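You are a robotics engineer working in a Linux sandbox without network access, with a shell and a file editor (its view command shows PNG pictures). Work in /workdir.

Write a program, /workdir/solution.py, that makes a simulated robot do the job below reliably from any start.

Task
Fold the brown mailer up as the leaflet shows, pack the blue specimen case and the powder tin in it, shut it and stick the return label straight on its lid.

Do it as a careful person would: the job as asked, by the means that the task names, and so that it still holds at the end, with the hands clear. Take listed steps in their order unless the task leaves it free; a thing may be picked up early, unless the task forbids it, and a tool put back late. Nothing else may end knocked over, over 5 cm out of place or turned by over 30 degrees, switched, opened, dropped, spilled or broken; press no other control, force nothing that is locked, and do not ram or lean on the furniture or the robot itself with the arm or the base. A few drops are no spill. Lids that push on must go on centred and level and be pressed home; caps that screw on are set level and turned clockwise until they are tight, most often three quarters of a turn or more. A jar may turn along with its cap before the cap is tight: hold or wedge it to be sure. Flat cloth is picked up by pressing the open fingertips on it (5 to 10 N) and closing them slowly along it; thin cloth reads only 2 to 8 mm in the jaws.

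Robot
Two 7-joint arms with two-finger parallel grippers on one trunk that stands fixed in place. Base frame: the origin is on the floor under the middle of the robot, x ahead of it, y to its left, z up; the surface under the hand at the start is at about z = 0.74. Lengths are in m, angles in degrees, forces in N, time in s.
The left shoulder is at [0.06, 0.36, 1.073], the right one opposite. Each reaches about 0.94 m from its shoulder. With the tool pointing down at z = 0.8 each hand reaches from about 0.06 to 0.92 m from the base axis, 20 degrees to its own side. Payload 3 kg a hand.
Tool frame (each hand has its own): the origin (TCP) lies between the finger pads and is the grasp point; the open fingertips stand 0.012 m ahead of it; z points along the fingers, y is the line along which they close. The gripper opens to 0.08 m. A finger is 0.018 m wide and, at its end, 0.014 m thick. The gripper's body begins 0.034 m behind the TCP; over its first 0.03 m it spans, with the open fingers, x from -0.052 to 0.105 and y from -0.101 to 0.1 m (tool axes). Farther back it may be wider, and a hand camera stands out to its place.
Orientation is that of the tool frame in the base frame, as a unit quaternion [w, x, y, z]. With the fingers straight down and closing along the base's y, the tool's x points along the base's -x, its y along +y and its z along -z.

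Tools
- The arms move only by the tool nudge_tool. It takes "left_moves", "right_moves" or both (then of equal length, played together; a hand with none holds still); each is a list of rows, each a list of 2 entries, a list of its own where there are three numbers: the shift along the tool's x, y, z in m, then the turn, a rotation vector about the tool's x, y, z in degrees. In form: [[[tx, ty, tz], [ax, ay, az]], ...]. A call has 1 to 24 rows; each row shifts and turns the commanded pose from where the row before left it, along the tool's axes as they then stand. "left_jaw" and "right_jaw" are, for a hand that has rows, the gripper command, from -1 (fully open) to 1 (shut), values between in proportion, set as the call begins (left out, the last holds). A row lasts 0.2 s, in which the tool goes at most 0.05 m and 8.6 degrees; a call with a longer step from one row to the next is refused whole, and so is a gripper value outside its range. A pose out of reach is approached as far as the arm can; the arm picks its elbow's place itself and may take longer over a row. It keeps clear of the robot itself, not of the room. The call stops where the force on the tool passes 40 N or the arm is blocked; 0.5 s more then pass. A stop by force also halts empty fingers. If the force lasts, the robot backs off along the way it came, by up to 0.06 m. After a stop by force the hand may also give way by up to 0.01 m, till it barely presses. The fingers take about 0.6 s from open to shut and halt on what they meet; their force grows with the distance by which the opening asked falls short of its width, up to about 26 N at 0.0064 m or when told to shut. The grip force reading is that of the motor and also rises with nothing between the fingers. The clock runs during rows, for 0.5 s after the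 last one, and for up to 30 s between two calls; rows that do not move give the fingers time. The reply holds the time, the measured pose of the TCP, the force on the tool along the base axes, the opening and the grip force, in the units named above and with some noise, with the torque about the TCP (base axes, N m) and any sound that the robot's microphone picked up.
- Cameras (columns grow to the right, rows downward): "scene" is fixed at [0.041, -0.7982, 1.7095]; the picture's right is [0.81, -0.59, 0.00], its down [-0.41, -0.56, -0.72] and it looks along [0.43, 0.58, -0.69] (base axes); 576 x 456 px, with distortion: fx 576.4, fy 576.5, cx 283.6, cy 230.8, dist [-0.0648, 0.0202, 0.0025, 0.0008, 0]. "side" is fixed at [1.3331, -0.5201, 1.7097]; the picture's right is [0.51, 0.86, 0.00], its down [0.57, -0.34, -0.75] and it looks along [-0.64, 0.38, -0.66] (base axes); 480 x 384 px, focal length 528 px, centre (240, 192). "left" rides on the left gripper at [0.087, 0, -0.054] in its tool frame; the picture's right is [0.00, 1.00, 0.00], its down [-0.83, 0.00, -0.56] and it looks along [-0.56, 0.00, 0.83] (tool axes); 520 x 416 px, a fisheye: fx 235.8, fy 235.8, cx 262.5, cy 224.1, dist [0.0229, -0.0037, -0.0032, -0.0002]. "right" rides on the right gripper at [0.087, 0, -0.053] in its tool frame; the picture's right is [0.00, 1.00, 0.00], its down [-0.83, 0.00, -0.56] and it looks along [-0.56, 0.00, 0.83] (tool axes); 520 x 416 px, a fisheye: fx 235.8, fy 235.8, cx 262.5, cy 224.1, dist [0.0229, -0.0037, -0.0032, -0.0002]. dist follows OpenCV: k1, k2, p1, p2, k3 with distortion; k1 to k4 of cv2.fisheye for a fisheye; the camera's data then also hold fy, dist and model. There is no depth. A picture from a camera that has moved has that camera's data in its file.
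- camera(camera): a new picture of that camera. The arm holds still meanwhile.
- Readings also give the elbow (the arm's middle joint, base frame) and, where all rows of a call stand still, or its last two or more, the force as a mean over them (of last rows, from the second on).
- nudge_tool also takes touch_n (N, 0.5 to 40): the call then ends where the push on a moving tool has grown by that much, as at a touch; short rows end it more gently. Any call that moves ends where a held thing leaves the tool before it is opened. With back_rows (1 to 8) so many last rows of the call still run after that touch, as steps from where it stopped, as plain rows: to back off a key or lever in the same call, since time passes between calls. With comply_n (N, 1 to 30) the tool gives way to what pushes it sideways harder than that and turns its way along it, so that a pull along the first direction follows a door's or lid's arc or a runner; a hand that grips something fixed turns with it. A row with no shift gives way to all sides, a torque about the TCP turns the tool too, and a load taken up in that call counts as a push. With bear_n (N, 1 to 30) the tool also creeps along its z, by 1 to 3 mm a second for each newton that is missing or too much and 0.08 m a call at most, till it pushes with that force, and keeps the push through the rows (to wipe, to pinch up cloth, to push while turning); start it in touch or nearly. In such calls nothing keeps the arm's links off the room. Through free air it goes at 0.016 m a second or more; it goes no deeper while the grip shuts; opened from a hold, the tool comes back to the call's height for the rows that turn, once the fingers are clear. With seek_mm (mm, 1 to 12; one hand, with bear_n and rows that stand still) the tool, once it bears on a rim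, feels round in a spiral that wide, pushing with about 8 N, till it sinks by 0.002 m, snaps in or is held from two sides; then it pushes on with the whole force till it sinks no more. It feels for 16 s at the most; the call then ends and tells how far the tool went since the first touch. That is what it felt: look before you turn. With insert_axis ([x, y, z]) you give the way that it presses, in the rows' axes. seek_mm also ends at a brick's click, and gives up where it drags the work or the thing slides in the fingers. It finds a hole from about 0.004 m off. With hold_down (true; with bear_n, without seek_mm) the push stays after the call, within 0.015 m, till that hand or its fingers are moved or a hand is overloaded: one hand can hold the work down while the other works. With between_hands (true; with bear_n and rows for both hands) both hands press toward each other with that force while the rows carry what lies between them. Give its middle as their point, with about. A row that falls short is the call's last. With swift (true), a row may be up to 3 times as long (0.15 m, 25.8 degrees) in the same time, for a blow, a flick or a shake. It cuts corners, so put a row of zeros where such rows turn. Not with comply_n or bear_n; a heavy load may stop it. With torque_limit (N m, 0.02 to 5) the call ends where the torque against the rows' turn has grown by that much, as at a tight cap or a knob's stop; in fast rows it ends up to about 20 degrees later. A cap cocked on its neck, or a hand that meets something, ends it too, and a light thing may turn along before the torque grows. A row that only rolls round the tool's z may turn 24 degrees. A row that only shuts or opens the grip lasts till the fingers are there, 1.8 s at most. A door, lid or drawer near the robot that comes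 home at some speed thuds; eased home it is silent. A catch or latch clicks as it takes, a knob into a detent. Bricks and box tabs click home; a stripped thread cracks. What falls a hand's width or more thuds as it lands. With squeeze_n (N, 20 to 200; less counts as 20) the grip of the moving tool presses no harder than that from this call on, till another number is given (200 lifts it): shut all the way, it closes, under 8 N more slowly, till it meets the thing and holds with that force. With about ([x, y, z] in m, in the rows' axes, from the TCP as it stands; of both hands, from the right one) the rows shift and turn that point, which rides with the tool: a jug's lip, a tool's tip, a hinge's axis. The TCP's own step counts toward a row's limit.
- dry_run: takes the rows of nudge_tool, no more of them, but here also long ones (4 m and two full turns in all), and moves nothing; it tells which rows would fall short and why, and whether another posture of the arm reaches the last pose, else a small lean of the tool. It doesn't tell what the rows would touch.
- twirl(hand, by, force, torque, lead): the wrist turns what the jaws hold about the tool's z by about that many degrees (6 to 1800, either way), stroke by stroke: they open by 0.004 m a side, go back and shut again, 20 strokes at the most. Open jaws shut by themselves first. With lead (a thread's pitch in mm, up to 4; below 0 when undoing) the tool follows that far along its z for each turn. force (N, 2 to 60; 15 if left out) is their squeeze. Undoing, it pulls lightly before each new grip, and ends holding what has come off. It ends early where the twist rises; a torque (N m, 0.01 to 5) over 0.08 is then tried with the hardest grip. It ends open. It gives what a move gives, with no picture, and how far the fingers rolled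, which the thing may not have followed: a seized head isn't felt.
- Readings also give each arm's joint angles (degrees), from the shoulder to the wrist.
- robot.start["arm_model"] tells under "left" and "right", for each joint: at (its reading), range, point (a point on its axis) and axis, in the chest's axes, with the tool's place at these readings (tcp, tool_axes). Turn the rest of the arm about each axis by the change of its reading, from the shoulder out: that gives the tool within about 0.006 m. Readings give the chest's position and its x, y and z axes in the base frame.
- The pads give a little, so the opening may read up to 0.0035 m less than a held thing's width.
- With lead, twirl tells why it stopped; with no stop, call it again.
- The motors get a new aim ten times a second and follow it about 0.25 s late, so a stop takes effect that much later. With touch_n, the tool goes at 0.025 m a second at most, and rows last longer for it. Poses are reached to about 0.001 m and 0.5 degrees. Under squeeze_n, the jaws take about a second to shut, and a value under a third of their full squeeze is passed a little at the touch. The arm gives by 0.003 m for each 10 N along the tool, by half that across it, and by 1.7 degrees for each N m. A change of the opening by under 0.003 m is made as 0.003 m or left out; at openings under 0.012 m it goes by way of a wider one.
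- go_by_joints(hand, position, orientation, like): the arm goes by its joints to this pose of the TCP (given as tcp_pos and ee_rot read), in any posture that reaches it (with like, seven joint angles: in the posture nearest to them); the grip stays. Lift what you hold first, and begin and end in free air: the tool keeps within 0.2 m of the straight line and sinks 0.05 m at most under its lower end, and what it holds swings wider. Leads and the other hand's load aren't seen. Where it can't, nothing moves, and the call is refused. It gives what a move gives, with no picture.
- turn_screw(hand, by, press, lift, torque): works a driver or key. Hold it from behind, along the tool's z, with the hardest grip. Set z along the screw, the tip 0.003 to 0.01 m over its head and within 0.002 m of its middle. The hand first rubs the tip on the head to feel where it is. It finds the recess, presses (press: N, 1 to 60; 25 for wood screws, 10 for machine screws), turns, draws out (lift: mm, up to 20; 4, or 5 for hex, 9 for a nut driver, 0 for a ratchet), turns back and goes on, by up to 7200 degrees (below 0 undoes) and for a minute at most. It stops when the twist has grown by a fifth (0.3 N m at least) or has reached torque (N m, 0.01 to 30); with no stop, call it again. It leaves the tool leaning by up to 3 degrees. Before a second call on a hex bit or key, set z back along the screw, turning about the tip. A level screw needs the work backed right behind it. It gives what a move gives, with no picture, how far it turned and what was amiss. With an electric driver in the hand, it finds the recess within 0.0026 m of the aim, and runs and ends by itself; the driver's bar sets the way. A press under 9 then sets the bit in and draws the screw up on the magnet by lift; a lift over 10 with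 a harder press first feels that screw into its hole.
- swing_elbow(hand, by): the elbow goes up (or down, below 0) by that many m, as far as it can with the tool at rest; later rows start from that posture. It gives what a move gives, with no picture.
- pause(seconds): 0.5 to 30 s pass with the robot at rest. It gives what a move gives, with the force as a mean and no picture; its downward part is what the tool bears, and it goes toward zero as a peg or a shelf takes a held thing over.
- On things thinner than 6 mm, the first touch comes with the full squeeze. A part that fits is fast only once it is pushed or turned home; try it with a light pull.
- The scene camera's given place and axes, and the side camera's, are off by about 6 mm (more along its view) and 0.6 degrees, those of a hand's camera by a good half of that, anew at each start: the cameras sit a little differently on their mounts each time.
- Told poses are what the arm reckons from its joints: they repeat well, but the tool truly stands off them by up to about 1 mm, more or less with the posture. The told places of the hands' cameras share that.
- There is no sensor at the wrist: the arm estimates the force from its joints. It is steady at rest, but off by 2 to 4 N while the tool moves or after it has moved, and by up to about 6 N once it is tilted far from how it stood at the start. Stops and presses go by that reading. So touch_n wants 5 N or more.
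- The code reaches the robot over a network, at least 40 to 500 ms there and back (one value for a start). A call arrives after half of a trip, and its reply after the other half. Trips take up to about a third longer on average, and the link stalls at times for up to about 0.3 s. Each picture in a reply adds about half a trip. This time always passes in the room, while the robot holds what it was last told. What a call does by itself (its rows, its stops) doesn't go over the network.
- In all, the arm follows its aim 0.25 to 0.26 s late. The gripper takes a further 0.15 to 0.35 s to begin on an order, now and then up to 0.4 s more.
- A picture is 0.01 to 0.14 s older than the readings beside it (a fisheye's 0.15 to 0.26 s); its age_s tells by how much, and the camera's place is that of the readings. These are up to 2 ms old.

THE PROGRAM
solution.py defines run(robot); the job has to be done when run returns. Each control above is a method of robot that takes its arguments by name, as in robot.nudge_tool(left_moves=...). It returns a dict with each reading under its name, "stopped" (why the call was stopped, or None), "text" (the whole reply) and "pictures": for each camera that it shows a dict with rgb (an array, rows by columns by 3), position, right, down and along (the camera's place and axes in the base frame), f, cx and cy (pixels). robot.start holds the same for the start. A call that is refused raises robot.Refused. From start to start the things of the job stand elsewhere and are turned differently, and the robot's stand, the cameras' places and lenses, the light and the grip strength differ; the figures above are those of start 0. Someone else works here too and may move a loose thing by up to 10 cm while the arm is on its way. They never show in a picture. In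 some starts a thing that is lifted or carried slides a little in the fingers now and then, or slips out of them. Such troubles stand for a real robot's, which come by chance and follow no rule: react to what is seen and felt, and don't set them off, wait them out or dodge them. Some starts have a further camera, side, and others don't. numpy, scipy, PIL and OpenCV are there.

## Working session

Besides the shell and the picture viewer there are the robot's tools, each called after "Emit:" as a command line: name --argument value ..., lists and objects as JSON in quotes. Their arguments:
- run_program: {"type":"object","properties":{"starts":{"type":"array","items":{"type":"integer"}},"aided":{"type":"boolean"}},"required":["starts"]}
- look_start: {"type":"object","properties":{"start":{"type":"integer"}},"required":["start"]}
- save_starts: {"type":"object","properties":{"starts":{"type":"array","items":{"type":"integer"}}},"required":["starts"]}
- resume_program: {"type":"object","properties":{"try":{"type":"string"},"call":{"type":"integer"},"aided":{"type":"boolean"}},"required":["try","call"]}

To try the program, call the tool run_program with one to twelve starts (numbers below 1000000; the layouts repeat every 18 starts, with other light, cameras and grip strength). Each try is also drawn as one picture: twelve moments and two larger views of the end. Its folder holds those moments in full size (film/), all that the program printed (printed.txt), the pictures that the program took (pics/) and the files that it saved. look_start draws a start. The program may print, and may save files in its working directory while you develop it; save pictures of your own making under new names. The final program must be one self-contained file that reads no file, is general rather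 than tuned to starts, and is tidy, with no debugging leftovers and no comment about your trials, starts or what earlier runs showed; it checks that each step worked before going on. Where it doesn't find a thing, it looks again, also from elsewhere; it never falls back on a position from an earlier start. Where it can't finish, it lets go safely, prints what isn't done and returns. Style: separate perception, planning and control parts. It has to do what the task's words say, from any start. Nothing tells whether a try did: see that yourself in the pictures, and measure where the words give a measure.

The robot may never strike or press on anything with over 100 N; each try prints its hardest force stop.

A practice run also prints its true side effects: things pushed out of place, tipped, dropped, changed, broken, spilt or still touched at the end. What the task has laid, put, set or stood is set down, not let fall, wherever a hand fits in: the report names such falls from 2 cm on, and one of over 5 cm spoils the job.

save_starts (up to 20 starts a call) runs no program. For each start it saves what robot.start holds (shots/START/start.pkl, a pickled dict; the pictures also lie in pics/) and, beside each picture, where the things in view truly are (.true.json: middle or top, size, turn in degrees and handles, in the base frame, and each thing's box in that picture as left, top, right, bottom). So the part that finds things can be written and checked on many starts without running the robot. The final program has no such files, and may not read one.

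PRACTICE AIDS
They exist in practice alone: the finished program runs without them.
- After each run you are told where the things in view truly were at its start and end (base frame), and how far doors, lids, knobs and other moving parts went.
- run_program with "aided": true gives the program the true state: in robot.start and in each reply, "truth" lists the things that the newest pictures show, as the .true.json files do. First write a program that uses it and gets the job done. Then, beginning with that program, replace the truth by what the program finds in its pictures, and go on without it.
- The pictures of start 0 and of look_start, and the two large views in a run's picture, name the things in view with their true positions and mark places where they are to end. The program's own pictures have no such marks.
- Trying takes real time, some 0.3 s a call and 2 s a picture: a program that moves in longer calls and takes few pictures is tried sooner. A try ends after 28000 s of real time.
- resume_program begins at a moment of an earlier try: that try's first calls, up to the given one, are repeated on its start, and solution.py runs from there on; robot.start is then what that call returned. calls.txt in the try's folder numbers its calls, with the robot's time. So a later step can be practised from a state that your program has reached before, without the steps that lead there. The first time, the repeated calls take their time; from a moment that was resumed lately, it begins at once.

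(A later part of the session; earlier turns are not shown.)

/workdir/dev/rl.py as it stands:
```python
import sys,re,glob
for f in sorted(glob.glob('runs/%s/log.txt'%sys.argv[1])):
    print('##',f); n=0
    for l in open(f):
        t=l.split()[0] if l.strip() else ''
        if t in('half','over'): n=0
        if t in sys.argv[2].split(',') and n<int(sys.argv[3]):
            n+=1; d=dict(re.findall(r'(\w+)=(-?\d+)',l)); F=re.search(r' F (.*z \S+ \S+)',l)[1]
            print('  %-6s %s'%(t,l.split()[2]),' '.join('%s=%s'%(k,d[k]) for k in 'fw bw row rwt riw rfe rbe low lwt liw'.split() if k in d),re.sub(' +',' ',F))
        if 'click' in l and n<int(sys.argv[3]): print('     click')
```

Emit:
resume_program --try "050_start7" --call 227 --aided true

```text
start 7: the program ran to its end; ended at 555 s after 43 calls; force stops 1, the hardest at 40 N; side effects: parcel left front ear is still touched; parcel left back ear is still touched; parcel right inner is still touched; picture: runs/051_start7/film.png
truly, at the start (base frame, m): brown mailer middle [0.57, -0.049, 0.741], turned -91.0 degrees; blue specimen case middle [0.552, 0.262, 0.749], turned -121.0 degrees; brown mailer inside top [0.574, -0.049, 0.743], turned -91.0 degrees; powder tin middle [0.689, 0.281, 0.749], turned -68.0 degrees; return label middle [0.618, -0.381, 0.816], turned -107.0 degrees; brown mailer right front ear middle [0.487, -0.155, 0.741], turned to -0.0 degrees (shut 90.0, open 0.0); brown mailer right wall top middle [0.567, -0.204, 0.741], turned to -0.0 degrees (shut 90.0, open 0.0); brown mailer right outer wall middle [0.568, -0.169, 0.741], turned to -0.0 degrees (shut 90.0, open 0.0); brown mailer right inner wall middle [0.566, -0.238, 0.741], turned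 to -0.0 degrees (shut 90.0, open 0.0); brown mailer front wall middle [0.488, -0.047, 0.741], turned to 0.0 degrees (shut 90.0, open 0.0); brown mailer right back ear middle [0.65, -0.158, 0.741], turned to 0.0 degrees (shut 90.0, open 0.0); brown mailer back wall middle [0.653, -0.051, 0.741], turned to -0.0 degrees (shut 90.0, open 0.0); brown mailer left inner wall middle [0.574, 0.14, 0.741], turned to -0.0 degrees (shut 90.0, open 0.0); label feeder middle [0.659, -0.394, 0.777], turned -107.0 degrees; brown mailer right lid wing middle [0.732, -0.153, 0.741], turned to 0.0 degrees (shut 90.0, open 0.0); brown mailer left wall top middle [0.574, 0.106, 0.741], turned to -0.0 degrees (shut 90.0, open 0.0)
truly, at the end (base frame, m): brown mailer middle [0.471, -0.047, 0.742], turned -89.0 degrees; blue specimen case middle [0.552, 0.262, 0.749], turned -121.0 degrees; brown mailer inside top [0.475, -0.047, 0.743], turned -89.0 degrees; powder tin middle [0.689, 0.281, 0.749], turned -68.0 degrees; return label middle [0.618, -0.381, 0.816], turned -107.0 degrees; brown mailer right front ear middle [0.442, -0.132, 0.773], turned to 89.3 degrees (shut 90.0, open 0.0); brown mailer right inner wall middle [0.472, -0.119, 0.779], turned to 97.7 degrees (shut 90.0, open 0.0); brown mailer right outer wall middle [0.472, -0.136, 0.773], turned to 88.9 degrees (shut 90.0, open 0.0); brown mailer right wall top middle [0.472, -0.133, 0.806], turned to 61.6 degrees (shut 90.0, open 0.0); brown mailer left front ear middle [0.437, 0.049, 0.772], turned to 59.8 degrees (shut 90.0, open 0.0); brown mailer left back ear middle [0.506, 0.046, 0.775], turned to 71.5 degrees (shut 90.0, open 0.0); brown mailer right back ear middle [0.507, -0.131, 0.775], turned to 89.1 degrees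 (shut 90.0, open 0.0); brown mailer left outer wall middle [0.47, 0.073, 0.742], turned to 0.7 degrees (shut 90.0, open 0.0); brown mailer front wall middle [0.418, -0.047, 0.773], turned to 87.4 degrees (shut 90.0, open 0.0); brown mailer left lid wing middle [0.541, 0.054, 0.853], turned to 3.9 degrees (shut 90.0, open 0.0); brown mailer left wall top middle [0.469, 0.108, 0.742], turned to -0.3 degrees (shut 90.0, open 0.0)
truly, parts that move: brown mailer right front ear turns from 90 (shut) to 0 (open) degrees: -0 at the start, -4 to 151.9 on the way, 89.3 at the end; brown mailer right wall top turns from 90 (shut) to 0 (open) degrees: -0 at the start, -0 to 76.1 on the way, 61.6 at the end; brown mailer right outer wall turns from 90 (shut) to 0 (open) degrees: -0 at the start, -3.6 to 90.4 on the way, 88.9 at the end; brown mailer right inner wall turns from 90 (shut) to 0 (open) degrees: -0 at the start, -0 to 126.4 on the way, 97.7 at the end; brown mailer front wall turns from 90 (shut) to 0 (open) degrees: 0 at the start, -48.1 to 137.7 on the way, 87.4 at the end; brown mailer right back ear turns from 90 (shut) to 0 (open) degrees: 0 at the start, 0 to 155.6 on the way, 89.1 at the end; brown mailer back wall turns from 90 (shut) to 0 (open) degrees: -0 at the start, -0 to 130.8 on the way, 88.4 at the end; brown mailer left inner wall turns from 90 (shut) to 0 (open) degrees: -0 at the start, -0 to 0.9 on the way, 0.4 at the end
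TROUBLE -1 seat_tab(-1) the right wall did not lock
```

```bash
cd /workdir && ls runs | tail -20 && python3 dev/rl.py '051_start7' pinch,bear,palm,wide,crease,again 30
```

```text
047_start15
047_start2
047_start3
047_start5
047_start6
047_start8
047_start9
048_start2
049_start11
049_start2
049_start5
049_start6
049_start9
050_start0
050_start1
050_start11
050_start13
050_start6
050_start7
051_start7
## runs/051_start7/log.txt
  pinch  c200 fw=86 row=90 rwt=58 riw=121 rfe=90 rbe=90 [ 5 6 23] [-1 4 -2] w 43.7 8.8 z 69.8 25.8
  bear   c201 fw=86 row=90 rwt=61 riw=119 rfe=90 rbe=90 [ 6 5 21] [-9 -4 31] w 43.7 9.0 z 70.0 22.8
  palm   c203 fw=86 row=90 rwt=70 riw=105 rfe=90 rbe=90 [ 5 5 21] [-8 -2 30] w 44.0 13.9 z 70.0 21.5
  wide   c204 fw=86 row=87 rwt=50 riw=91 rfe=89 rbe=89 [ 4 5 21] [ 0 -1 0] w 43.9 44.4 z 70.0 29.4
  crease c206 fw=86 row=87 rwt=68 riw=76 rfe=89 rbe=89 [ 5 5 21] [-5 -2 30] w 44.0 45.6 z 70.0 21.7
  again  c208 fw=85 row=89 rwt=55 riw=104 rfe=89 rbe=89 [4 5 7] [-1 2 2] w 44.9 28.1 z 70.2 24.2
  pinch  c209 fw=86 row=90 rwt=60 riw=119 rfe=90 rbe=90 [4 4 6] [-2 4 0] w 45.1 9.0 z 70.0 26.1
  bear   c210 fw=86 row=90 rwt=63 riw=117 rfe=90 rbe=90 [4 5 5] [-5 -3 29] w 44.9 9.2 z 70.1 22.6
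  palm   c212 fw=85 row=90 rwt=71 riw=105 rfe=90 rbe=90 [4 4 5] [-9 -1 30] w 45.1 14.1 z 70.1 21.5
  wide   c213 fw=85 row=87 rwt=51 riw=90 rfe=89 rbe=89 [3 6 6] [ 1 -1 -1] w 44.9 44.4 z 70.2 29.9
  crease c215 fw=86 row=87 rwt=72 riw=72 rfe=89 rbe=89 [ 2 8 21] [-6 -4 31] w 44.0 45.6 z 69.9 21.2
  again  c217 fw=86 row=88 rwt=57 riw=102 rfe=89 rbe=89 [2 4 5] [0 1 3] w 44.9 28.2 z 70.5 23.9
  pinch  c218 fw=85 row=90 rwt=61 riw=119 rfe=90 rbe=90 [3 3 4] [-1 1 0] w 45.1 9.0 z 70.0 27.2
  bear   c219 fw=85 row=90 rwt=63 riw=117 rfe=90 rbe=90 [3 3 4] [-8 -2 28] w 44.9 9.2 z 70.2 22.2
  palm   c221 fw=85 row=90 rwt=70 riw=105 rfe=90 rbe=91 [3 3 4] [-10 -3 29] w 44.9 14.1 z 70.4 21.7
  wide   c222 fw=85 row=87 rwt=53 riw=88 rfe=89 rbe=89 [3 4 4] [0 1 0] w 44.9 44.2 z 70.1 29.1
  crease c224 fw=87 row=89 rwt=76 riw=68 rfe=89 rbe=92 [ 4 4 21] [-5 1 28] w 43.9 44.4 z 69.0 20.7
  again  c225 fw=87 row=89 rwt=64 riw=99 rfe=89 rbe=89 [ 4 6 22] [2 2 1] w 43.9 25.7 z 68.9 26.2
  pinch  c226 fw=88 row=90 rwt=62 riw=118 rfe=90 rbe=90 [ 4 6 22] [-2 6 1] w 43.5 9.2 z 68.8 26.6
  bear   c227 fw=88 row=90 rwt=63 riw=117 rfe=90 rbe=90 [ 5 5 21] [-8 -1 30] w 43.3 9.2 z 68.9 22.3
  palm   c229 fw=87 row=90 rwt=68 riw=107 rfe=90 rbe=90 [ 4 5 21] [-8 0 29] w 43.5 14.3 z 68.9 22.1
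  wide   c230 fw=87 row=87 rwt=53 riw=88 rfe=89 rbe=89 [ 4 5 22] [0 0 1] w 43.9 44.4 z 69.0 29.3
  crease c232 fw=86 row=88 rwt=54 riw=90 rfe=89 rbe=89 [3 3 6] [-1 0 1] w 44.5 44.4 z 69.5 23.5
  again  c233 fw=86 row=89 rwt=56 riw=106 rfe=89 rbe=89 [4 4 7] [0 2 0] w 44.9 26.5 z 69.6 23.7
  pinch  c234 fw=86 row=90 rwt=60 riw=120 rfe=90 rbe=90 [4 2 5] [-1 3 -3] w 44.9 9.0 z 69.1 27.3
  bear   c235 fw=86 row=90 rwt=61 riw=118 rfe=90 rbe=90 [5 2 4] [-9 -6 29] w 44.9 9.0 z 69.3 22.5
  palm   c237 fw=86 row=90 rwt=68 riw=107 rfe=90 rbe=90 [4 3 6] [-12 -1 29] w 44.9 14.3 z 69.6 21.8
  wide   c238 fw=87 row=87 rwt=53 riw=88 rfe=89 rbe=89 [4 3 6] [0 0 0] w 44.9 44.4 z 69.4 29.6
  crease c240 fw=88 row=88 rwt=75 riw=69 rfe=89 rbe=89 [ 4 6 21] [-6 -2 29] w 44.0 45.6 z 68.6 20.9
  again  c242 fw=87 row=89 rwt=62 riw=98 rfe=89 rbe=89 [1 5 7] [0 0 1] w 44.7 28.1 z 69.2 24.1
```

```bash
cd /workdir && wc -l dev/p_*.py && cat dev/p_job.py
```

```text
  219 dev/p_ctl.py
  136 dev/p_geo.py
  550 dev/p_job.py
  182 dev/p_plan.py
  282 dev/p_see.py
 1369 total


class Bench:
    """Keeps track of the mailer and the things, and of where the hands wait."""

    def __init__(self, robot):
        self.rig = Rig(robot)
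        self.hand = self.rig.hand
        self.left, self.right = self.hand[LEFT], self.hand[RIGHT]
        self.state = dict.fromkeys(PANELS, 0)
        self.things, self.views = {}, []
        self.edge = self.site = None

    @property
    def box(self):
        return Frame(self.state['x'], self.state['y'], self.state['yaw'])

    @property
    def stand(self):
        return Frame(self.state['x'], self.state['y'])

    def expect_at(self, frame):
        self.state.update(x=frame.x, y=frame.y, yaw=frame.yaw)

    def park(self, side, *way):
        """Takes a hand out along the way to its place beside the mailer."""
        hand = self.hand[side]
        hand.move(*way, home(self.stand, side, (way[-1] if way else hand.start)[1]), unload=True)

    def ready(self, side, axes=None, twist=0):
        """Puts a hand beside the mailer in the attitude and posture in which it is to begin."""
        hand = self.hand[side]
        if hand.miss(home(self.stand, side)) > 80:
            self.park(side)
        hand.fly(home(self.stand, side, axes), twist)
        return hand

    def survey(self):
        """Finds the blank, the table's edge and the things, and from the blank how the cameras sit on the hands."""
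        for height, aside in ((235, 70), (310, 150), (270, 0)):
            views = [hand.view() for hand in (self.left, self.right)]
            guess = search_blank(views)
            middle = Frame(**guess).moved(50, 0, -guess['yaw'])
            self.left.fly(home(middle.moved(-130, 70), LEFT))
            for hand in (self.right, self.left):
                for yaw in (45, -135, -90):
                    hand.fly(viewpoint(middle.x, middle.y, height, yaw * hand.side))
                    views.append(hand.view())
                hand.fly(home(middle.moved(-130, aside * hand.side), hand.side))
                views.append(hand.view())
            state, mounts, agreement = fit_mailer(views, guess, {'x': 20, 'y': 20, 'yaw': 5}, calibrate=True)
            self.state.update(state)
            for side, mount in mounts.items():
                self.hand[side].mount[:] = mount
            self.seen('survey', views, guess, agreement)
            self.edge = find_table_edge(views)
            for name, side in (('case', LEFT), ('tin', LEFT), ('label', RIGHT)):
                outer = [view for view in views if view.side == side][::4]
                self.things[name] = find_thing(outer, name, (middle.x, middle.y + 350 * side), (240, 200))
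            if agreement > 0.7 and self.edge and all(self.things.values()):
                self.site = choose_site(self.edge, **self.things); self.mark('survey')
                return
        raise Trouble('not all of the mailer, the case, the tin and the label were found')

    def locate(self, side, in_doubt=(), twist=0):
        """Looks at the mailer and brings its state up to date."""
        hand, stand = self.ready(side, twist=twist), self.stand
        self.views = []
        for u, v, z, yaw in ((25, 110, 240, -90), (-40, 130, 280, -50), (60, 150, 280, -120)):
            hand.move(stand.pose(u, v * side, z, attitude(0, 10 * side, yaw * side)), opening=80, unload=True)
            self.views.append(hand.view())
            state, agreement = find_mailer(self.views, self.state, in_doubt)
            if agreement > 0.6:
                self.state = state; self.seen('locate', self.views, state, agreement)
                return self.box
            self.seen('lost', self.views, self.state, agreement)
        raise Trouble('the mailer does not look as it should')

    def confirm(self, side, least, twist=0):
        """Looks whether the named folds have reached these angles."""
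        self.locate(side, least, twist)
        self.park(side)
        for name, angle in least.items():
            if self.state[name] < angle:
                raise Trouble(f'the {name} stands at only {self.state[name]:.0f} degrees')

    def find(self, name, side):
        """Looks for a thing from right above it; if it is gone, from higher up and on the way to the mailer."""
        hand, last, stand = self.hand[side], self.things[name], self.stand
        beside = stand.y + side * max(200, side * (last.y - stand.y))
        for x, y, z in ((last.x, beside, 130 + THINGS[name][1]), (last.x - 30, beside, 250),
                        (stand.x, stand.y + 220 * side, 250), (stand.x - 20, stand.y + 60 * side, 250)):
            hand.move(viewpoint(x, y, z, -90 * side), opening=80)
            views = [hand.view()]
            thing = find_thing(views, name, (x, y), (140, 140))
            if thing:
                self.things[name] = thing; self.seen(name, views, None, 0)
                return thing
        raise Trouble(f'the {name} is nowhere to be seen')

    def make_sure_of(self, name, hand):
        """Takes a last look before a grip."""
        last = self.things[name]
        views = [hand.view()]
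        thing = find_thing(views, name, (last.x, last.y), (10, 10)); self.seen('near ' + name, views, None, thing)
        if not thing or math.hypot(thing.x - last.x, thing.y - last.y) > 8:
            raise Trouble(f'the {name} is not where it seemed to be')

    def withdraw(self):
        """Puts back what is being carried, lets go and takes both hands out of the way."""
        hands = sorted(self.hand.values(), key=lambda hand: hand.loaded)
        for hand in hands:
            hand.least_width = 0
        for hand in hands:
            if hand.taken_from:
                hand.push(hand.raised(100), *hand.taken_from, speed=80)
                hand.taken_from = None
            hand.jaws(min(80, hand.width + 12), squeeze_n=200)
            hand.push(hand.shifted((0, 0, 14)), speed=50, unload=True)
            hand.loaded = False
            hand.push(hand.backed(60), speed=100)
            hand.push(home(self.stand, hand.side, hand.pose[1]), speed=120)

    def attempt(self, step, *arguments):
        """Does a step; after trouble it clears the hands, looks how things stand and tries again."""
        for tried in range(4):
            try:
                if tried:
                    for side in SIDES:
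                        self.locate(side, FOLDS)
                        self.park(side)
                return step(*arguments)
            except Trouble as trouble:
                reason = str(trouble); self.mark('trouble')
                print(f'Trouble: {reason}.')
                self.withdraw()
        raise Trouble(reason)


class Job(Bench):
    """The steps. Each begins and ends with both hands free, and raises Trouble if it did not work."""

    def steps(self):
        return [('fold the back wall up', self.crease_walls),
                ('fold the front wall up', self.push_front_wall),
                ('fold the left ears in', self.fold_ears, LEFT),
                ('fold the right ears in', self.fold_ears, RIGHT),
                ('raise the right wall', self.raise_right_wall),
                ('lock the right wall', self.lock_right_wall),
                ('raise and lock the left wall', self.lock_left_wall),
                ('pack the case', self.pack, 'case', 29),
                ('pack the tin', self.pack, 'tin', -29),
                ('fold the wings and the flap, and shut the lid', self.close_lid),
                ('lay the label on the lid', self.lay_label),
                ('press the label down', self.press_label)]

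    # The front and back walls. A crease keeps only half of its fold, so each is bent far beyond upright.

    def crease_walls(self):
        self.take_front_wall()
        if self.state['back wall'] < 50:
            self.flip_base()
        box, right = self.box, self.right
        self.pin()
        right.move(*[swung(box, right.start, -HALF, a) for a in sweep(0, 53)], speed=100); self.mark('88')
        right.jaws(80)
        self.park(RIGHT, right.shifted((-20, 0, 70)))
        self.park(LEFT, self.left.raised(120))
        self.state['front wall'] = 48
        self.confirm(LEFT, {'front wall': 35, 'back wall': 50})

    def drag_to_edge(self):
        """Slides the flat blank under two fingertips till its front wall overhangs the table."""
        hand, axes = self.left, attitude(0, 0, -60)
        for _ in range(9):
            box = self.locate(LEFT)
            if front_wall_overhangs(box, self.edge, self.site):
                return box
            hand.move(box.pose(50, 0, 60, axes))
            hand.move(box.pose(50, 0, 12, axes), speed=100)
            hand.press(11)
            hand.push(*drag_way(hand.start, box, self.edge, self.site), speed=50, bear_n=20)
            hand.move(hand.raised(120), unload=True); self.mark('drag')
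            self.expect_at(self.site)
        raise Trouble('the blank did not come to the edge of the table')

    def pin(self):
        """Holds the blank to the table by its left side panel."""
        box, axes = self.box, attitude(0, 0, -90)
        hand = self.ready(LEFT, axes, 50)
        hand.move(box.pose(0, 170, 50, axes), opening=80)
        hand.move(box.pose(0, 170, 11, axes), speed=100)
        hand.press(11)
        hand.bear(28); self.mark('pin')

    def take_front_wall(self):
        """Grips the front wall with the right hand and sets the blank square on the site."""
        box = self.drag_to_edge()
        self.pin()
        right = self.ready(RIGHT, twist=55)
        right.move(box.pose(40, -55, 140, attitude(0, 0, 90)), box.pose(-60, -55, 80, attitude(-25, 0, 90)),
                   overhang_grip(box, -22, 20), opening=80)
        right.move(overhang_grip(box, -22, -8), overhang_grip(box, 0, -5), overhang_grip(box), speed=100)
        right.grip(1.5, 5.5); self.mark('grip')
        self.left.move(self.left.raised(120), unload=True)
        right.move(*carried(right.start, box, self.site), speed=100); self.mark('placed')
        self.expect_at(self.site)
        self.state['front wall'] = 32
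        self.locate(LEFT, twist=45)

    def flip_base(self):
        """Holds the lid down and tips the base over onto it and back."""
        box, right, axes = self.box, self.right, attitude(20, 0, -179)
        left = self.ready(LEFT, axes, 65)
        left.move(box.pose(178, 82, 80, axes), opening=60)
        left.move(box.pose(178, 82, 12, axes, (9, 0, TIP)), speed=100)
        left.press(15); self.mark('hold')
        held = right.start
        right.move(*flip_way(box, held, 0, 130), speed=100)
        right.push(*flip_way(box, held, 130, 142), speed=25)
        self.rig.wait(2); self.mark('143')
        right.move(*flip_way(box, held, 130, 80), speed=100)
        self.park(LEFT, left.backed(50), box.pose(150, 240, 170, axes))
        right.move(*flip_way(box, held, 80, 0), speed=100); self.mark('0')
        self.state.update({'back wall': 66, 'lid': 1})
        self.confirm(LEFT, {'back wall': 50}, 45)

    def push_front_wall(self):
        box = self.box
        self.pin()
        right = self.ready(RIGHT, DOWN, 30)
        right.move(box.pose(-60, -90, 110), box.pose(-122, -30, 70), box.pose(-122, -30, 10), opening=0); self.mark('behind')
        right.move(*front_push_way(box, 30, 120), speed=100)
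        right.push(*front_push_way(box, 120, 141), speed=20)
        self.rig.wait(2); self.mark('143')
        right.move(*front_push_way(box, 114, 90), box.pose(-85, -30, 48), box.pose(-85, -50, 100), speed=120)
        self.park(RIGHT)
        self.park(LEFT, self.left.raised(120)); self.mark('free')
        self.state['front wall'] = 73
        self.confirm(LEFT, {'front wall': 64})

    def hold_front(self, side, lean=35, v=60, z=53, tilt=0):
        """Holds the box down by its front wall, and moves it back to the site if it has strayed."""
        box, hand = self.locate(side), self.hand[side]
        place, axes = front_grip(box, side, lean, v, z, tilt)
        hand.move(box.pose(-70, 120 * side, 225, axes), *[(place + box.axes @ (-0.01, 0, up), axes) for up in (0.095, 0.045)],
                  opening=50)
        hand.move((place, axes), speed=100)
        hand.grip(1.5, 5.5)
        self.state['front wall'] = 90
        if math.hypot(box.x - self.site.x, box.y - self.site.y) > 20 or abs(box.yaw - self.site.yaw) > 6:
            hand.move(*carried(hand.start, box, self.site), speed=60)
            self.expect_at(self.site)
            self.locate(-side)
        hand.move(hand.shifted((0, 0, -3)), speed=20); self.mark('holding')

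    def let_go(self, side, rest=73):
        hand = self.hand[side]
        hand.jaws(40)
        self.park(side, hand.raised(120), hand.shifted((30, 160 * side, 90)))
        self.state['front wall'] = rest

    # The ears and the side walls

    def fold_ears(self, side):
        self.hold_front(-side)
        box = self.box
        hand = self.ready(side, ear_pose(box, side, -1, 0, 0)[1])
        hand.move(box.pose(-70, 170 * side, 130, attitude(0, 38 * side, 90 * side)), ear_pose(box, side, -1, 0, 50, gap=25), opening=80)
        hand.move(ear_pose(box, side, -1, 0, 35, gap=10), *front_ear_way(box, side, 0, 150), speed=100)
        self.rig.wait(2); self.mark('150')
        hand.move(*front_ear_way(box, side, 150, 90), box.pose(-30, 170 * side, 50, attitude(0, 38 * side, 90 * side)),
                  *[ear_pose(box, side, 1, 0, 21, radius, 20) for radius in (58, 38)], speed=150)
        hand.move(*[ear_pose(box, side, 1, a, 21) for a in sweep(0, 110, 10)], speed=100); self.mark('110')
        hand.move(ear_pose(box, side, 1, 90, 21), hand.shifted((0, 60 * side, 10)), hand.shifted((-20, 100 * side, 70)), speed=150)
        self.tuck_back_ear(side)
        self.let_go(-side)
        ears = [f'{hand.name} front ear', f'{hand.name} back ear']
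        self.state.update(dict.fromkeys(ears, 86))
        self.confirm(-side, dict.fromkeys(ears, 60))

    def tuck_back_ear(self, side):
        box, axes = self.box, attitude(-10, 0, 0)
        hand = self.ready(side, axes)
        hand.move(*[tuck_pose(box, side, 60, z, 20) for z in (100, 60)], opening=80)
        hand.move(tuck_pose(box, side, 60, gap=20), *[tuck_pose(box, side, a) for a in sweep(60, 155, 10)], speed=100)
        self.rig.wait(2); self.mark('top')
        hand.move(*[tuck_pose(box, side, a) for a in sweep(155, 90, 15)], tuck_pose(box, side, 85, gap=15),
                  tuck_pose(box, side, 85, 100, 25), speed=150); self.mark('tucked')
        self.park(side, box.pose(0, 230 * side, 170, axes))

    def lift_side(self, side, lean):
        """Tips the box to get a finger under the side panel, and creases that at the base."""
        box, holder = self.box, self.hand[-side]
        hand = self.ready(side, attitude(0, 45 * side, 90 * side))
        held = holder.start
        hand.move(*[lift_pose(box, side, 236, z) for z in (110, 60)], opening=80)
        holder.move(*[swung(box, held, HALF, a) for a in (6, 12, 18, 24)], speed=100)
        hand.move(*[lift_pose(box, side, v, z) for v, z in ((236, 18), (202, 18), (196, 45))], speed=120); self.mark('under')
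        holder.move(*[swung(box, held, HALF, a) for a in (18, 12, 6, 0)], swung(box, held, -HALF, -lean), speed=80)
        hand.move(*lift_way(box, side, (112, 25, 50), (106, 55, 68)), speed=100); self.mark('68')
        hand.move(*lift_way(box, side, (80, 66, 66), (72, 42, 42), (52, 36, 36)), speed=100)
        hand.move(*lift_way(box, side, (52, 44, 90)), speed=70)
        self.rig.wait(1.5); self.mark('up')
        way = [lift_pose(box, side, v, z) for v, z in ((140, 40), (200, 70), (220, 130))]
        hand.move(*way, home(box, side, way[-1][1]), speed=150); self.mark('back')
        self.state.update(side_folds(side, 45, 2, 2))

    def raise_right_wall(self):
        self.hold_front(LEFT)
        self.lift_side(RIGHT, 8)
        self.let_go(LEFT)
        self.confirm(RIGHT, {'right outer wall': 30})

    def brace(self):
        """Drags the left back ear by its top edge till the back wall stands upright, and holds both left ears down."""
        box = self.locate(LEFT)
        lean = 90 - self.state['back wall']
        u = back_ear_corner(lean)[0] - 31
        way = [level_pose(box, LEFT, *place) for place in ((0, 190, 110), (u, 130, 68), (u, 81.5, 68))]
        hand = self.ready(LEFT, way[0][1])
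        hand.move(*way, opening=45)
        hand.move(level_pose(box, LEFT, u, 81.5, 55), speed=15, touch_n=6); self.mark('touch')
        way = [hand.shifted(box.axes @ (back_ear_corner(a) - back_ear_corner(lean))) for a in np.linspace(lean, 0, 15)]
        hand.bear(14, STILL * 3 + hand.rows(way, 100)[0] + STILL * 3, (0, 0, -1))
        hand.bear(22, axis=(0, 0, -1)); self.mark('press')

    def roll_side(self, side):
        """Comes in under the raised side panel and rolls it over the ears, till both its walls lie between the jaws."""
        box = self.box
        hand = self.ready(side, attitude(0, 45 * side))
        hand.move(*[roll_pose(box, side, v, z, 45, 55) for v, z in ((255, 110), (250, 45))], opening=55)
        hand.move(*[roll_pose(box, side, v, z, 45, 55) for v, z in ((248, 30), (215, 30), (185, 48), (130, 48))], speed=100); self.mark('half')
        hand.move(roll_pose(box, side, 90, 48, 45, 55), speed=60); self.mark('over')
        for opening, *place in ((55, 42, 30, 55), (55, 34, 15, 42), (42, 28, 6, 28), (28, 24, 0, 22)):
            hand.move(roll_pose(box, side, 90.5, *place), opening=opening, speed=40)
        self.mark('22')
        self.state.update(side_folds(side, 51, 50, 65))
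        self.seat_tab(side)
        hand.jaws(24, squeeze_n=200)
        self.park(side, hand.raised(130), box.pose(-15, 220 * side, 160)); self.mark('rolled')
        self.state.update(side_folds(side, 90, 90, 90))

    def seat_tab(self, side):
        """Pinches the double wall and presses on its top with the palm; the hand sinks as the tab enters the slot."""
        box, hand = self.box, self.hand[side]
        for _ in range(5):
            hand.move(roll_pose(box, side, 90, 27.5, 0, 10), opening=0, speed=2.5, squeeze_n=20); self.mark('pinch')
            if hand.width < 9.9:
                hand.bear(30); self.mark('bear')
                hand.jaws(14)
                hand.bear(30); self.mark('palm')
                if box.local(hand.tip)[2] < 20.5:
                    return
            hand.move(roll_pose(box, side, 90.5, 28, 0, 44), opening=44, speed=40, unload=True); self.mark('wide')
            if side == RIGHT:
                self.left.bear(22, axis=(0, 0, -1))
            hand.bear(30); self.mark('crease')
            hand.move(roll_pose(box, side, 90.5, 24, 0, 22), opening=28, speed=40, unload=True); self.mark('again')
        raise Trouble(f'the {hand.name} wall did not lock')

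    def lock_right_wall(self):
        """The wall only goes over ears whose walls stand upright, so the left hand keeps them so."""
        self.hold_front(RIGHT, 0, 35, 50, 2)
        self.brace()
        self.let_go(RIGHT, 88)
        self.roll_side(RIGHT)
        left = self.left
        left.move(*[left.shifted((0, v, z)) for v, z in ((0, 14), (70, 25), (110, 70))], unload=True, speed=120); self.mark('unbraced')
        self.park(LEFT)
        self.state['back wall'] = 90
        self.confirm(RIGHT, {'right outer wall': 78})

    def lock_left_wall(self):
        self.hold_front(RIGHT, tilt=2)
        if self.state['left outer wall'] < 30:
            self.lift_side(LEFT, 0)
        self.roll_side(LEFT)
        self.let_go(RIGHT, 89)
        self.confirm(LEFT, {'left outer wall': 78})

    # Packing

    def is_packed(self, thing):
        return thing is not None and np.all(abs(self.box.local(thing.origin)[:2]) < (HALF - 15, SIDE - 25))

    def pack(self, name, v):
        hand, box = self.ready(LEFT), self.box
        if not self.is_packed(self.find(name, LEFT)):
            grip = item_grip(box, name, self.things[name])
            hand.move(grip.pose(0, 0, 100), grip.pose(0, 0, 40))
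            self.make_sure_of(name, hand)
            if hand.move(grip.pose(0, 0, 9), speed=25, touch_n=8):
                raise Trouble(f'the fingers did not get down beside the {name}')
            hand.grip(44, 52); self.mark('picked')
            way = carry_way(box, grip, v)
            hand.taken_from = way[-2::-1] + [grip.pose(0, 0, 11)]
            hand.move(*way, unload=True, speed=150)
            hand.move(box.pose(-7, v, 22), speed=25, touch_n=8); self.mark('in')
            if box.local(hand.tip)[2] > 40:
                raise Trouble(f'the {name} did not go down into the box')
            hand.taken_from = None
            hand.jaws(hand.width + 5)
            hand.move(box.pose(-7, v, 100), box.pose(-25, v, 130), box.pose(-25, 230, 160), speed=150); self.mark('packed')
        box = self.locate(LEFT)
        self.park(LEFT)
        if not self.is_packed(find_thing(self.views, name, (box.x, box.y), (30, 60))):
            raise Trouble(f'the {name} is not seen in the box')

    # The lid

    def hold_side(self):
        """Presses the box to the table by the top of its left wall."""
        way = [level_pose(self.box, LEFT, -7, v, z) for v, z in ((200, 130), (130, 80), (83, 76))]
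        hand = self.ready(LEFT, way[0][1])
        hand.move(*way, opening=50)
        hand.press(18); self.mark('pressing')

    def fold_wing(self, side):
        """Folds a wing onto the lid and keeps both in the grip."""
        box, axes = self.box, attitude(0, 72 * side, 90 * side)
        hand = self.ready(side, axes)
        hand.move(box.pose(100, 170 * side, 150, axes), opening=50)
        hand.move(wing_pose(box, side, 0, 15), *[wing_pose(box, side, a) for a in sweep(0, 140, 10)], speed=100); self.mark('140')
        hand.move(box.pose(HALF - MID, side * 46, 120, axes), speed=50)
        hand.grip(4.5, 9)
        self.rig.wait(2); self.mark('pinched')
        self.state[f'{hand.name} wing'] = 100

    def leave(self, side):
        """Takes a hand off a wing or off the wall."""
        hand = self.hand[side]
        if hand.width < 20:
            hand.move(hand.shifted((-26, 0, 0)), opening=80, speed=45)
        else:
            hand.move(hand.shifted((0, 0, 12)), speed=100)
        self.park(side, hand.shifted((0, 50 * side, 5)), hand.shifted((0, 110 * side, 50))); self.mark('left')

    def fold_flap(self):
        box, hand = self.box, self.ready(LEFT, DOWN)
        hand.move(box.pose(40, 170, 250), flap_pose(box, 0, 85, 15), opening=80)
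        hand.move(flap_pose(box, 0, gap=12), *[flap_pose(box, a) for a in sweep(0, 130, 10)], speed=100)
        self.rig.wait(2); self.mark('flap')
        hand.move(*[flap_pose(box, a, gap=4) for a in sweep(130, 70, 15)], box.pose(0, 76, 240), box.pose(40, 190, 240), speed=150)
        self.state['flap'] = 71

    def shut_lid(self):
        box, hand = self.box, self.ready(RIGHT, twist=20)
        way = shut_way(box)
        hand.move(box.pose(40, -150, 245, attitude(15, 0, 90)), box.pose(45, -10, 235, attitude(20, 0, 90)), way[0], opening=STRADDLE)
        hand.move(*way[1:], speed=50); self.mark('68')
        hand.move(lid_pose(box, 72, -5), lid_pose(box, 80), lid_pose(box, 86), speed=40); self.mark('86')
        hand.move(lid_pose(box, 90), speed=10)
        hand.bear(12); self.mark('90')
        if box.local(hand.tip)[2] > 68:
            raise Trouble('the lid does not go down')
        self.park(RIGHT, hand.raised(150)); self.mark('shut')
        self.state.update({'lid': 91, 'flap': 88})

    def close_lid(self):
        self.hold_side()
        if self.state['lid'] < 10:
            self.fold_wing(RIGHT)
            self.leave(LEFT)
            self.fold_flap()
            self.fold_wing(LEFT)
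            self.leave(LEFT)
            self.locate(LEFT)
            self.hold_side()
            self.leave(RIGHT)
        self.confirm(RIGHT, {'left wing': 80, 'right wing': 80, 'flap': 55})
        self.shut_lid()
        self.leave(LEFT)
        self.confirm(LEFT, {'lid': 85, 'flap': 78})

    # The label

    def take_label(self):
        """Pinches the label's free end and peels it off the feeder; gives the hand's attitude to it."""
        hand = self.ready(RIGHT, twist=45)
        label = self.find('label', RIGHT)
        axes = label_attitude(label)
        hand.fly(label_pose(label, axes, -40, 190))
        hand.move(label_pose(label, axes, -70, 130))
        self.make_sure_of('label', hand)
        hand.move(label_pose(label, axes, -55, 85), opening=36)
        hand.move(label_pose(label, axes, -21, 78), speed=60)
        hand.jaws(0); self.mark('grip')
        hand.move(label_pose(label, axes, -10, 100), label_pose(label, axes, 8, 135), speed=25)
        hand.move(label_pose(label, axes, 0, 160), speed=50); self.mark('peeled')
        return axes

    def lay_label(self):
        """The right hand lays the label on, and the left one holds it there while the right one lets go."""
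        right, axes, hold = self.right, self.take_label(), attitude(42, 0, -179)
        box = self.locate(LEFT)
        left = self.ready(LEFT, hold, 50)
        left.move(box.pose(110, 0, 130, hold))
        right.move(*[label_pose(box, axes, 3.7, z) for z in (160, 130)], speed=120)
        for v in (0, 25):
            left.move(box.pose(110, v, 130 + v, hold))
            views = [left.view()]
            offset = find_label(views[0], box, 19, 114, 57); self.seen('held', views, None, offset)
            if offset:
                break
        else:
            raise Trouble('the label is not in the hand')
        u, v, yaw = offset - np.clip(offset, (-3, -3, -1), (3, 3, 1))
        right.move(*lay_way(box.moved(0, 0, -yaw).moved(-u, -v), axes), speed=30); self.mark('laid')
        left.move(box.pose(50, 0, 100, hold), box.pose(24, 0, 76, hold, (9, 0, TIP)), opening=14, speed=100)
        left.press(8); self.mark('pressed')
        right.jaws(12)
        right.move(right.shifted((-15, 0, 3)), right.shifted((-45, 0, 13)), speed=30); self.mark('back')
        self.park(LEFT, left.shifted((0, 0, 20)), box.pose(110, 60, 150, hold))
        right.move(box.pose(-70, 0, 130, axes))
        right.fly(box.pose(-20, -60, 190, attitude(0, 0, 90)))

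    def press_label(self):
        hand, axes = self.right, attitude(0, 0, 90)
        label = self.look_at_label()
        hand.move(label.pose(0, -40, 150, axes), label.pose(0, 0, 75, axes), opening=0)
        for u in (0, 14, 27, -13, -26):
            for v in (0, -22, -11, 11, 22):
                hand.move(label.pose(u, v, 69, axes), speed=100, unload=True)
                hand.press(7.5)
                hand.move(hand.shifted((0, 0, 6)), speed=100, unload=True)
        self.park(RIGHT, hand.raised(150)); self.mark('rubbed')
        self.look_at_label()

    def look_at_label(self):
        for side in (RIGHT, LEFT):
            box = self.locate(side)
            offset = find_label(self.views[-1], box, 0, TOP, 0); self.seen('stuck', self.views, None, offset)
            self.park(side)
            if offset:
                return box.moved(*offset)
        raise Trouble('the label is not seen on the lid')


def run(robot):
    job = Job(robot)
    steps = job.steps()
    try:
        job.survey()
        while steps:
            job.attempt(*steps[0][1:])
            del steps[0]
        print('The mailer is folded, packed, shut and labelled.')
    except Trouble as trouble:
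        print(f'Gave up, because {trouble}. Not done:', '; '.join(step[0] for step in steps))
```

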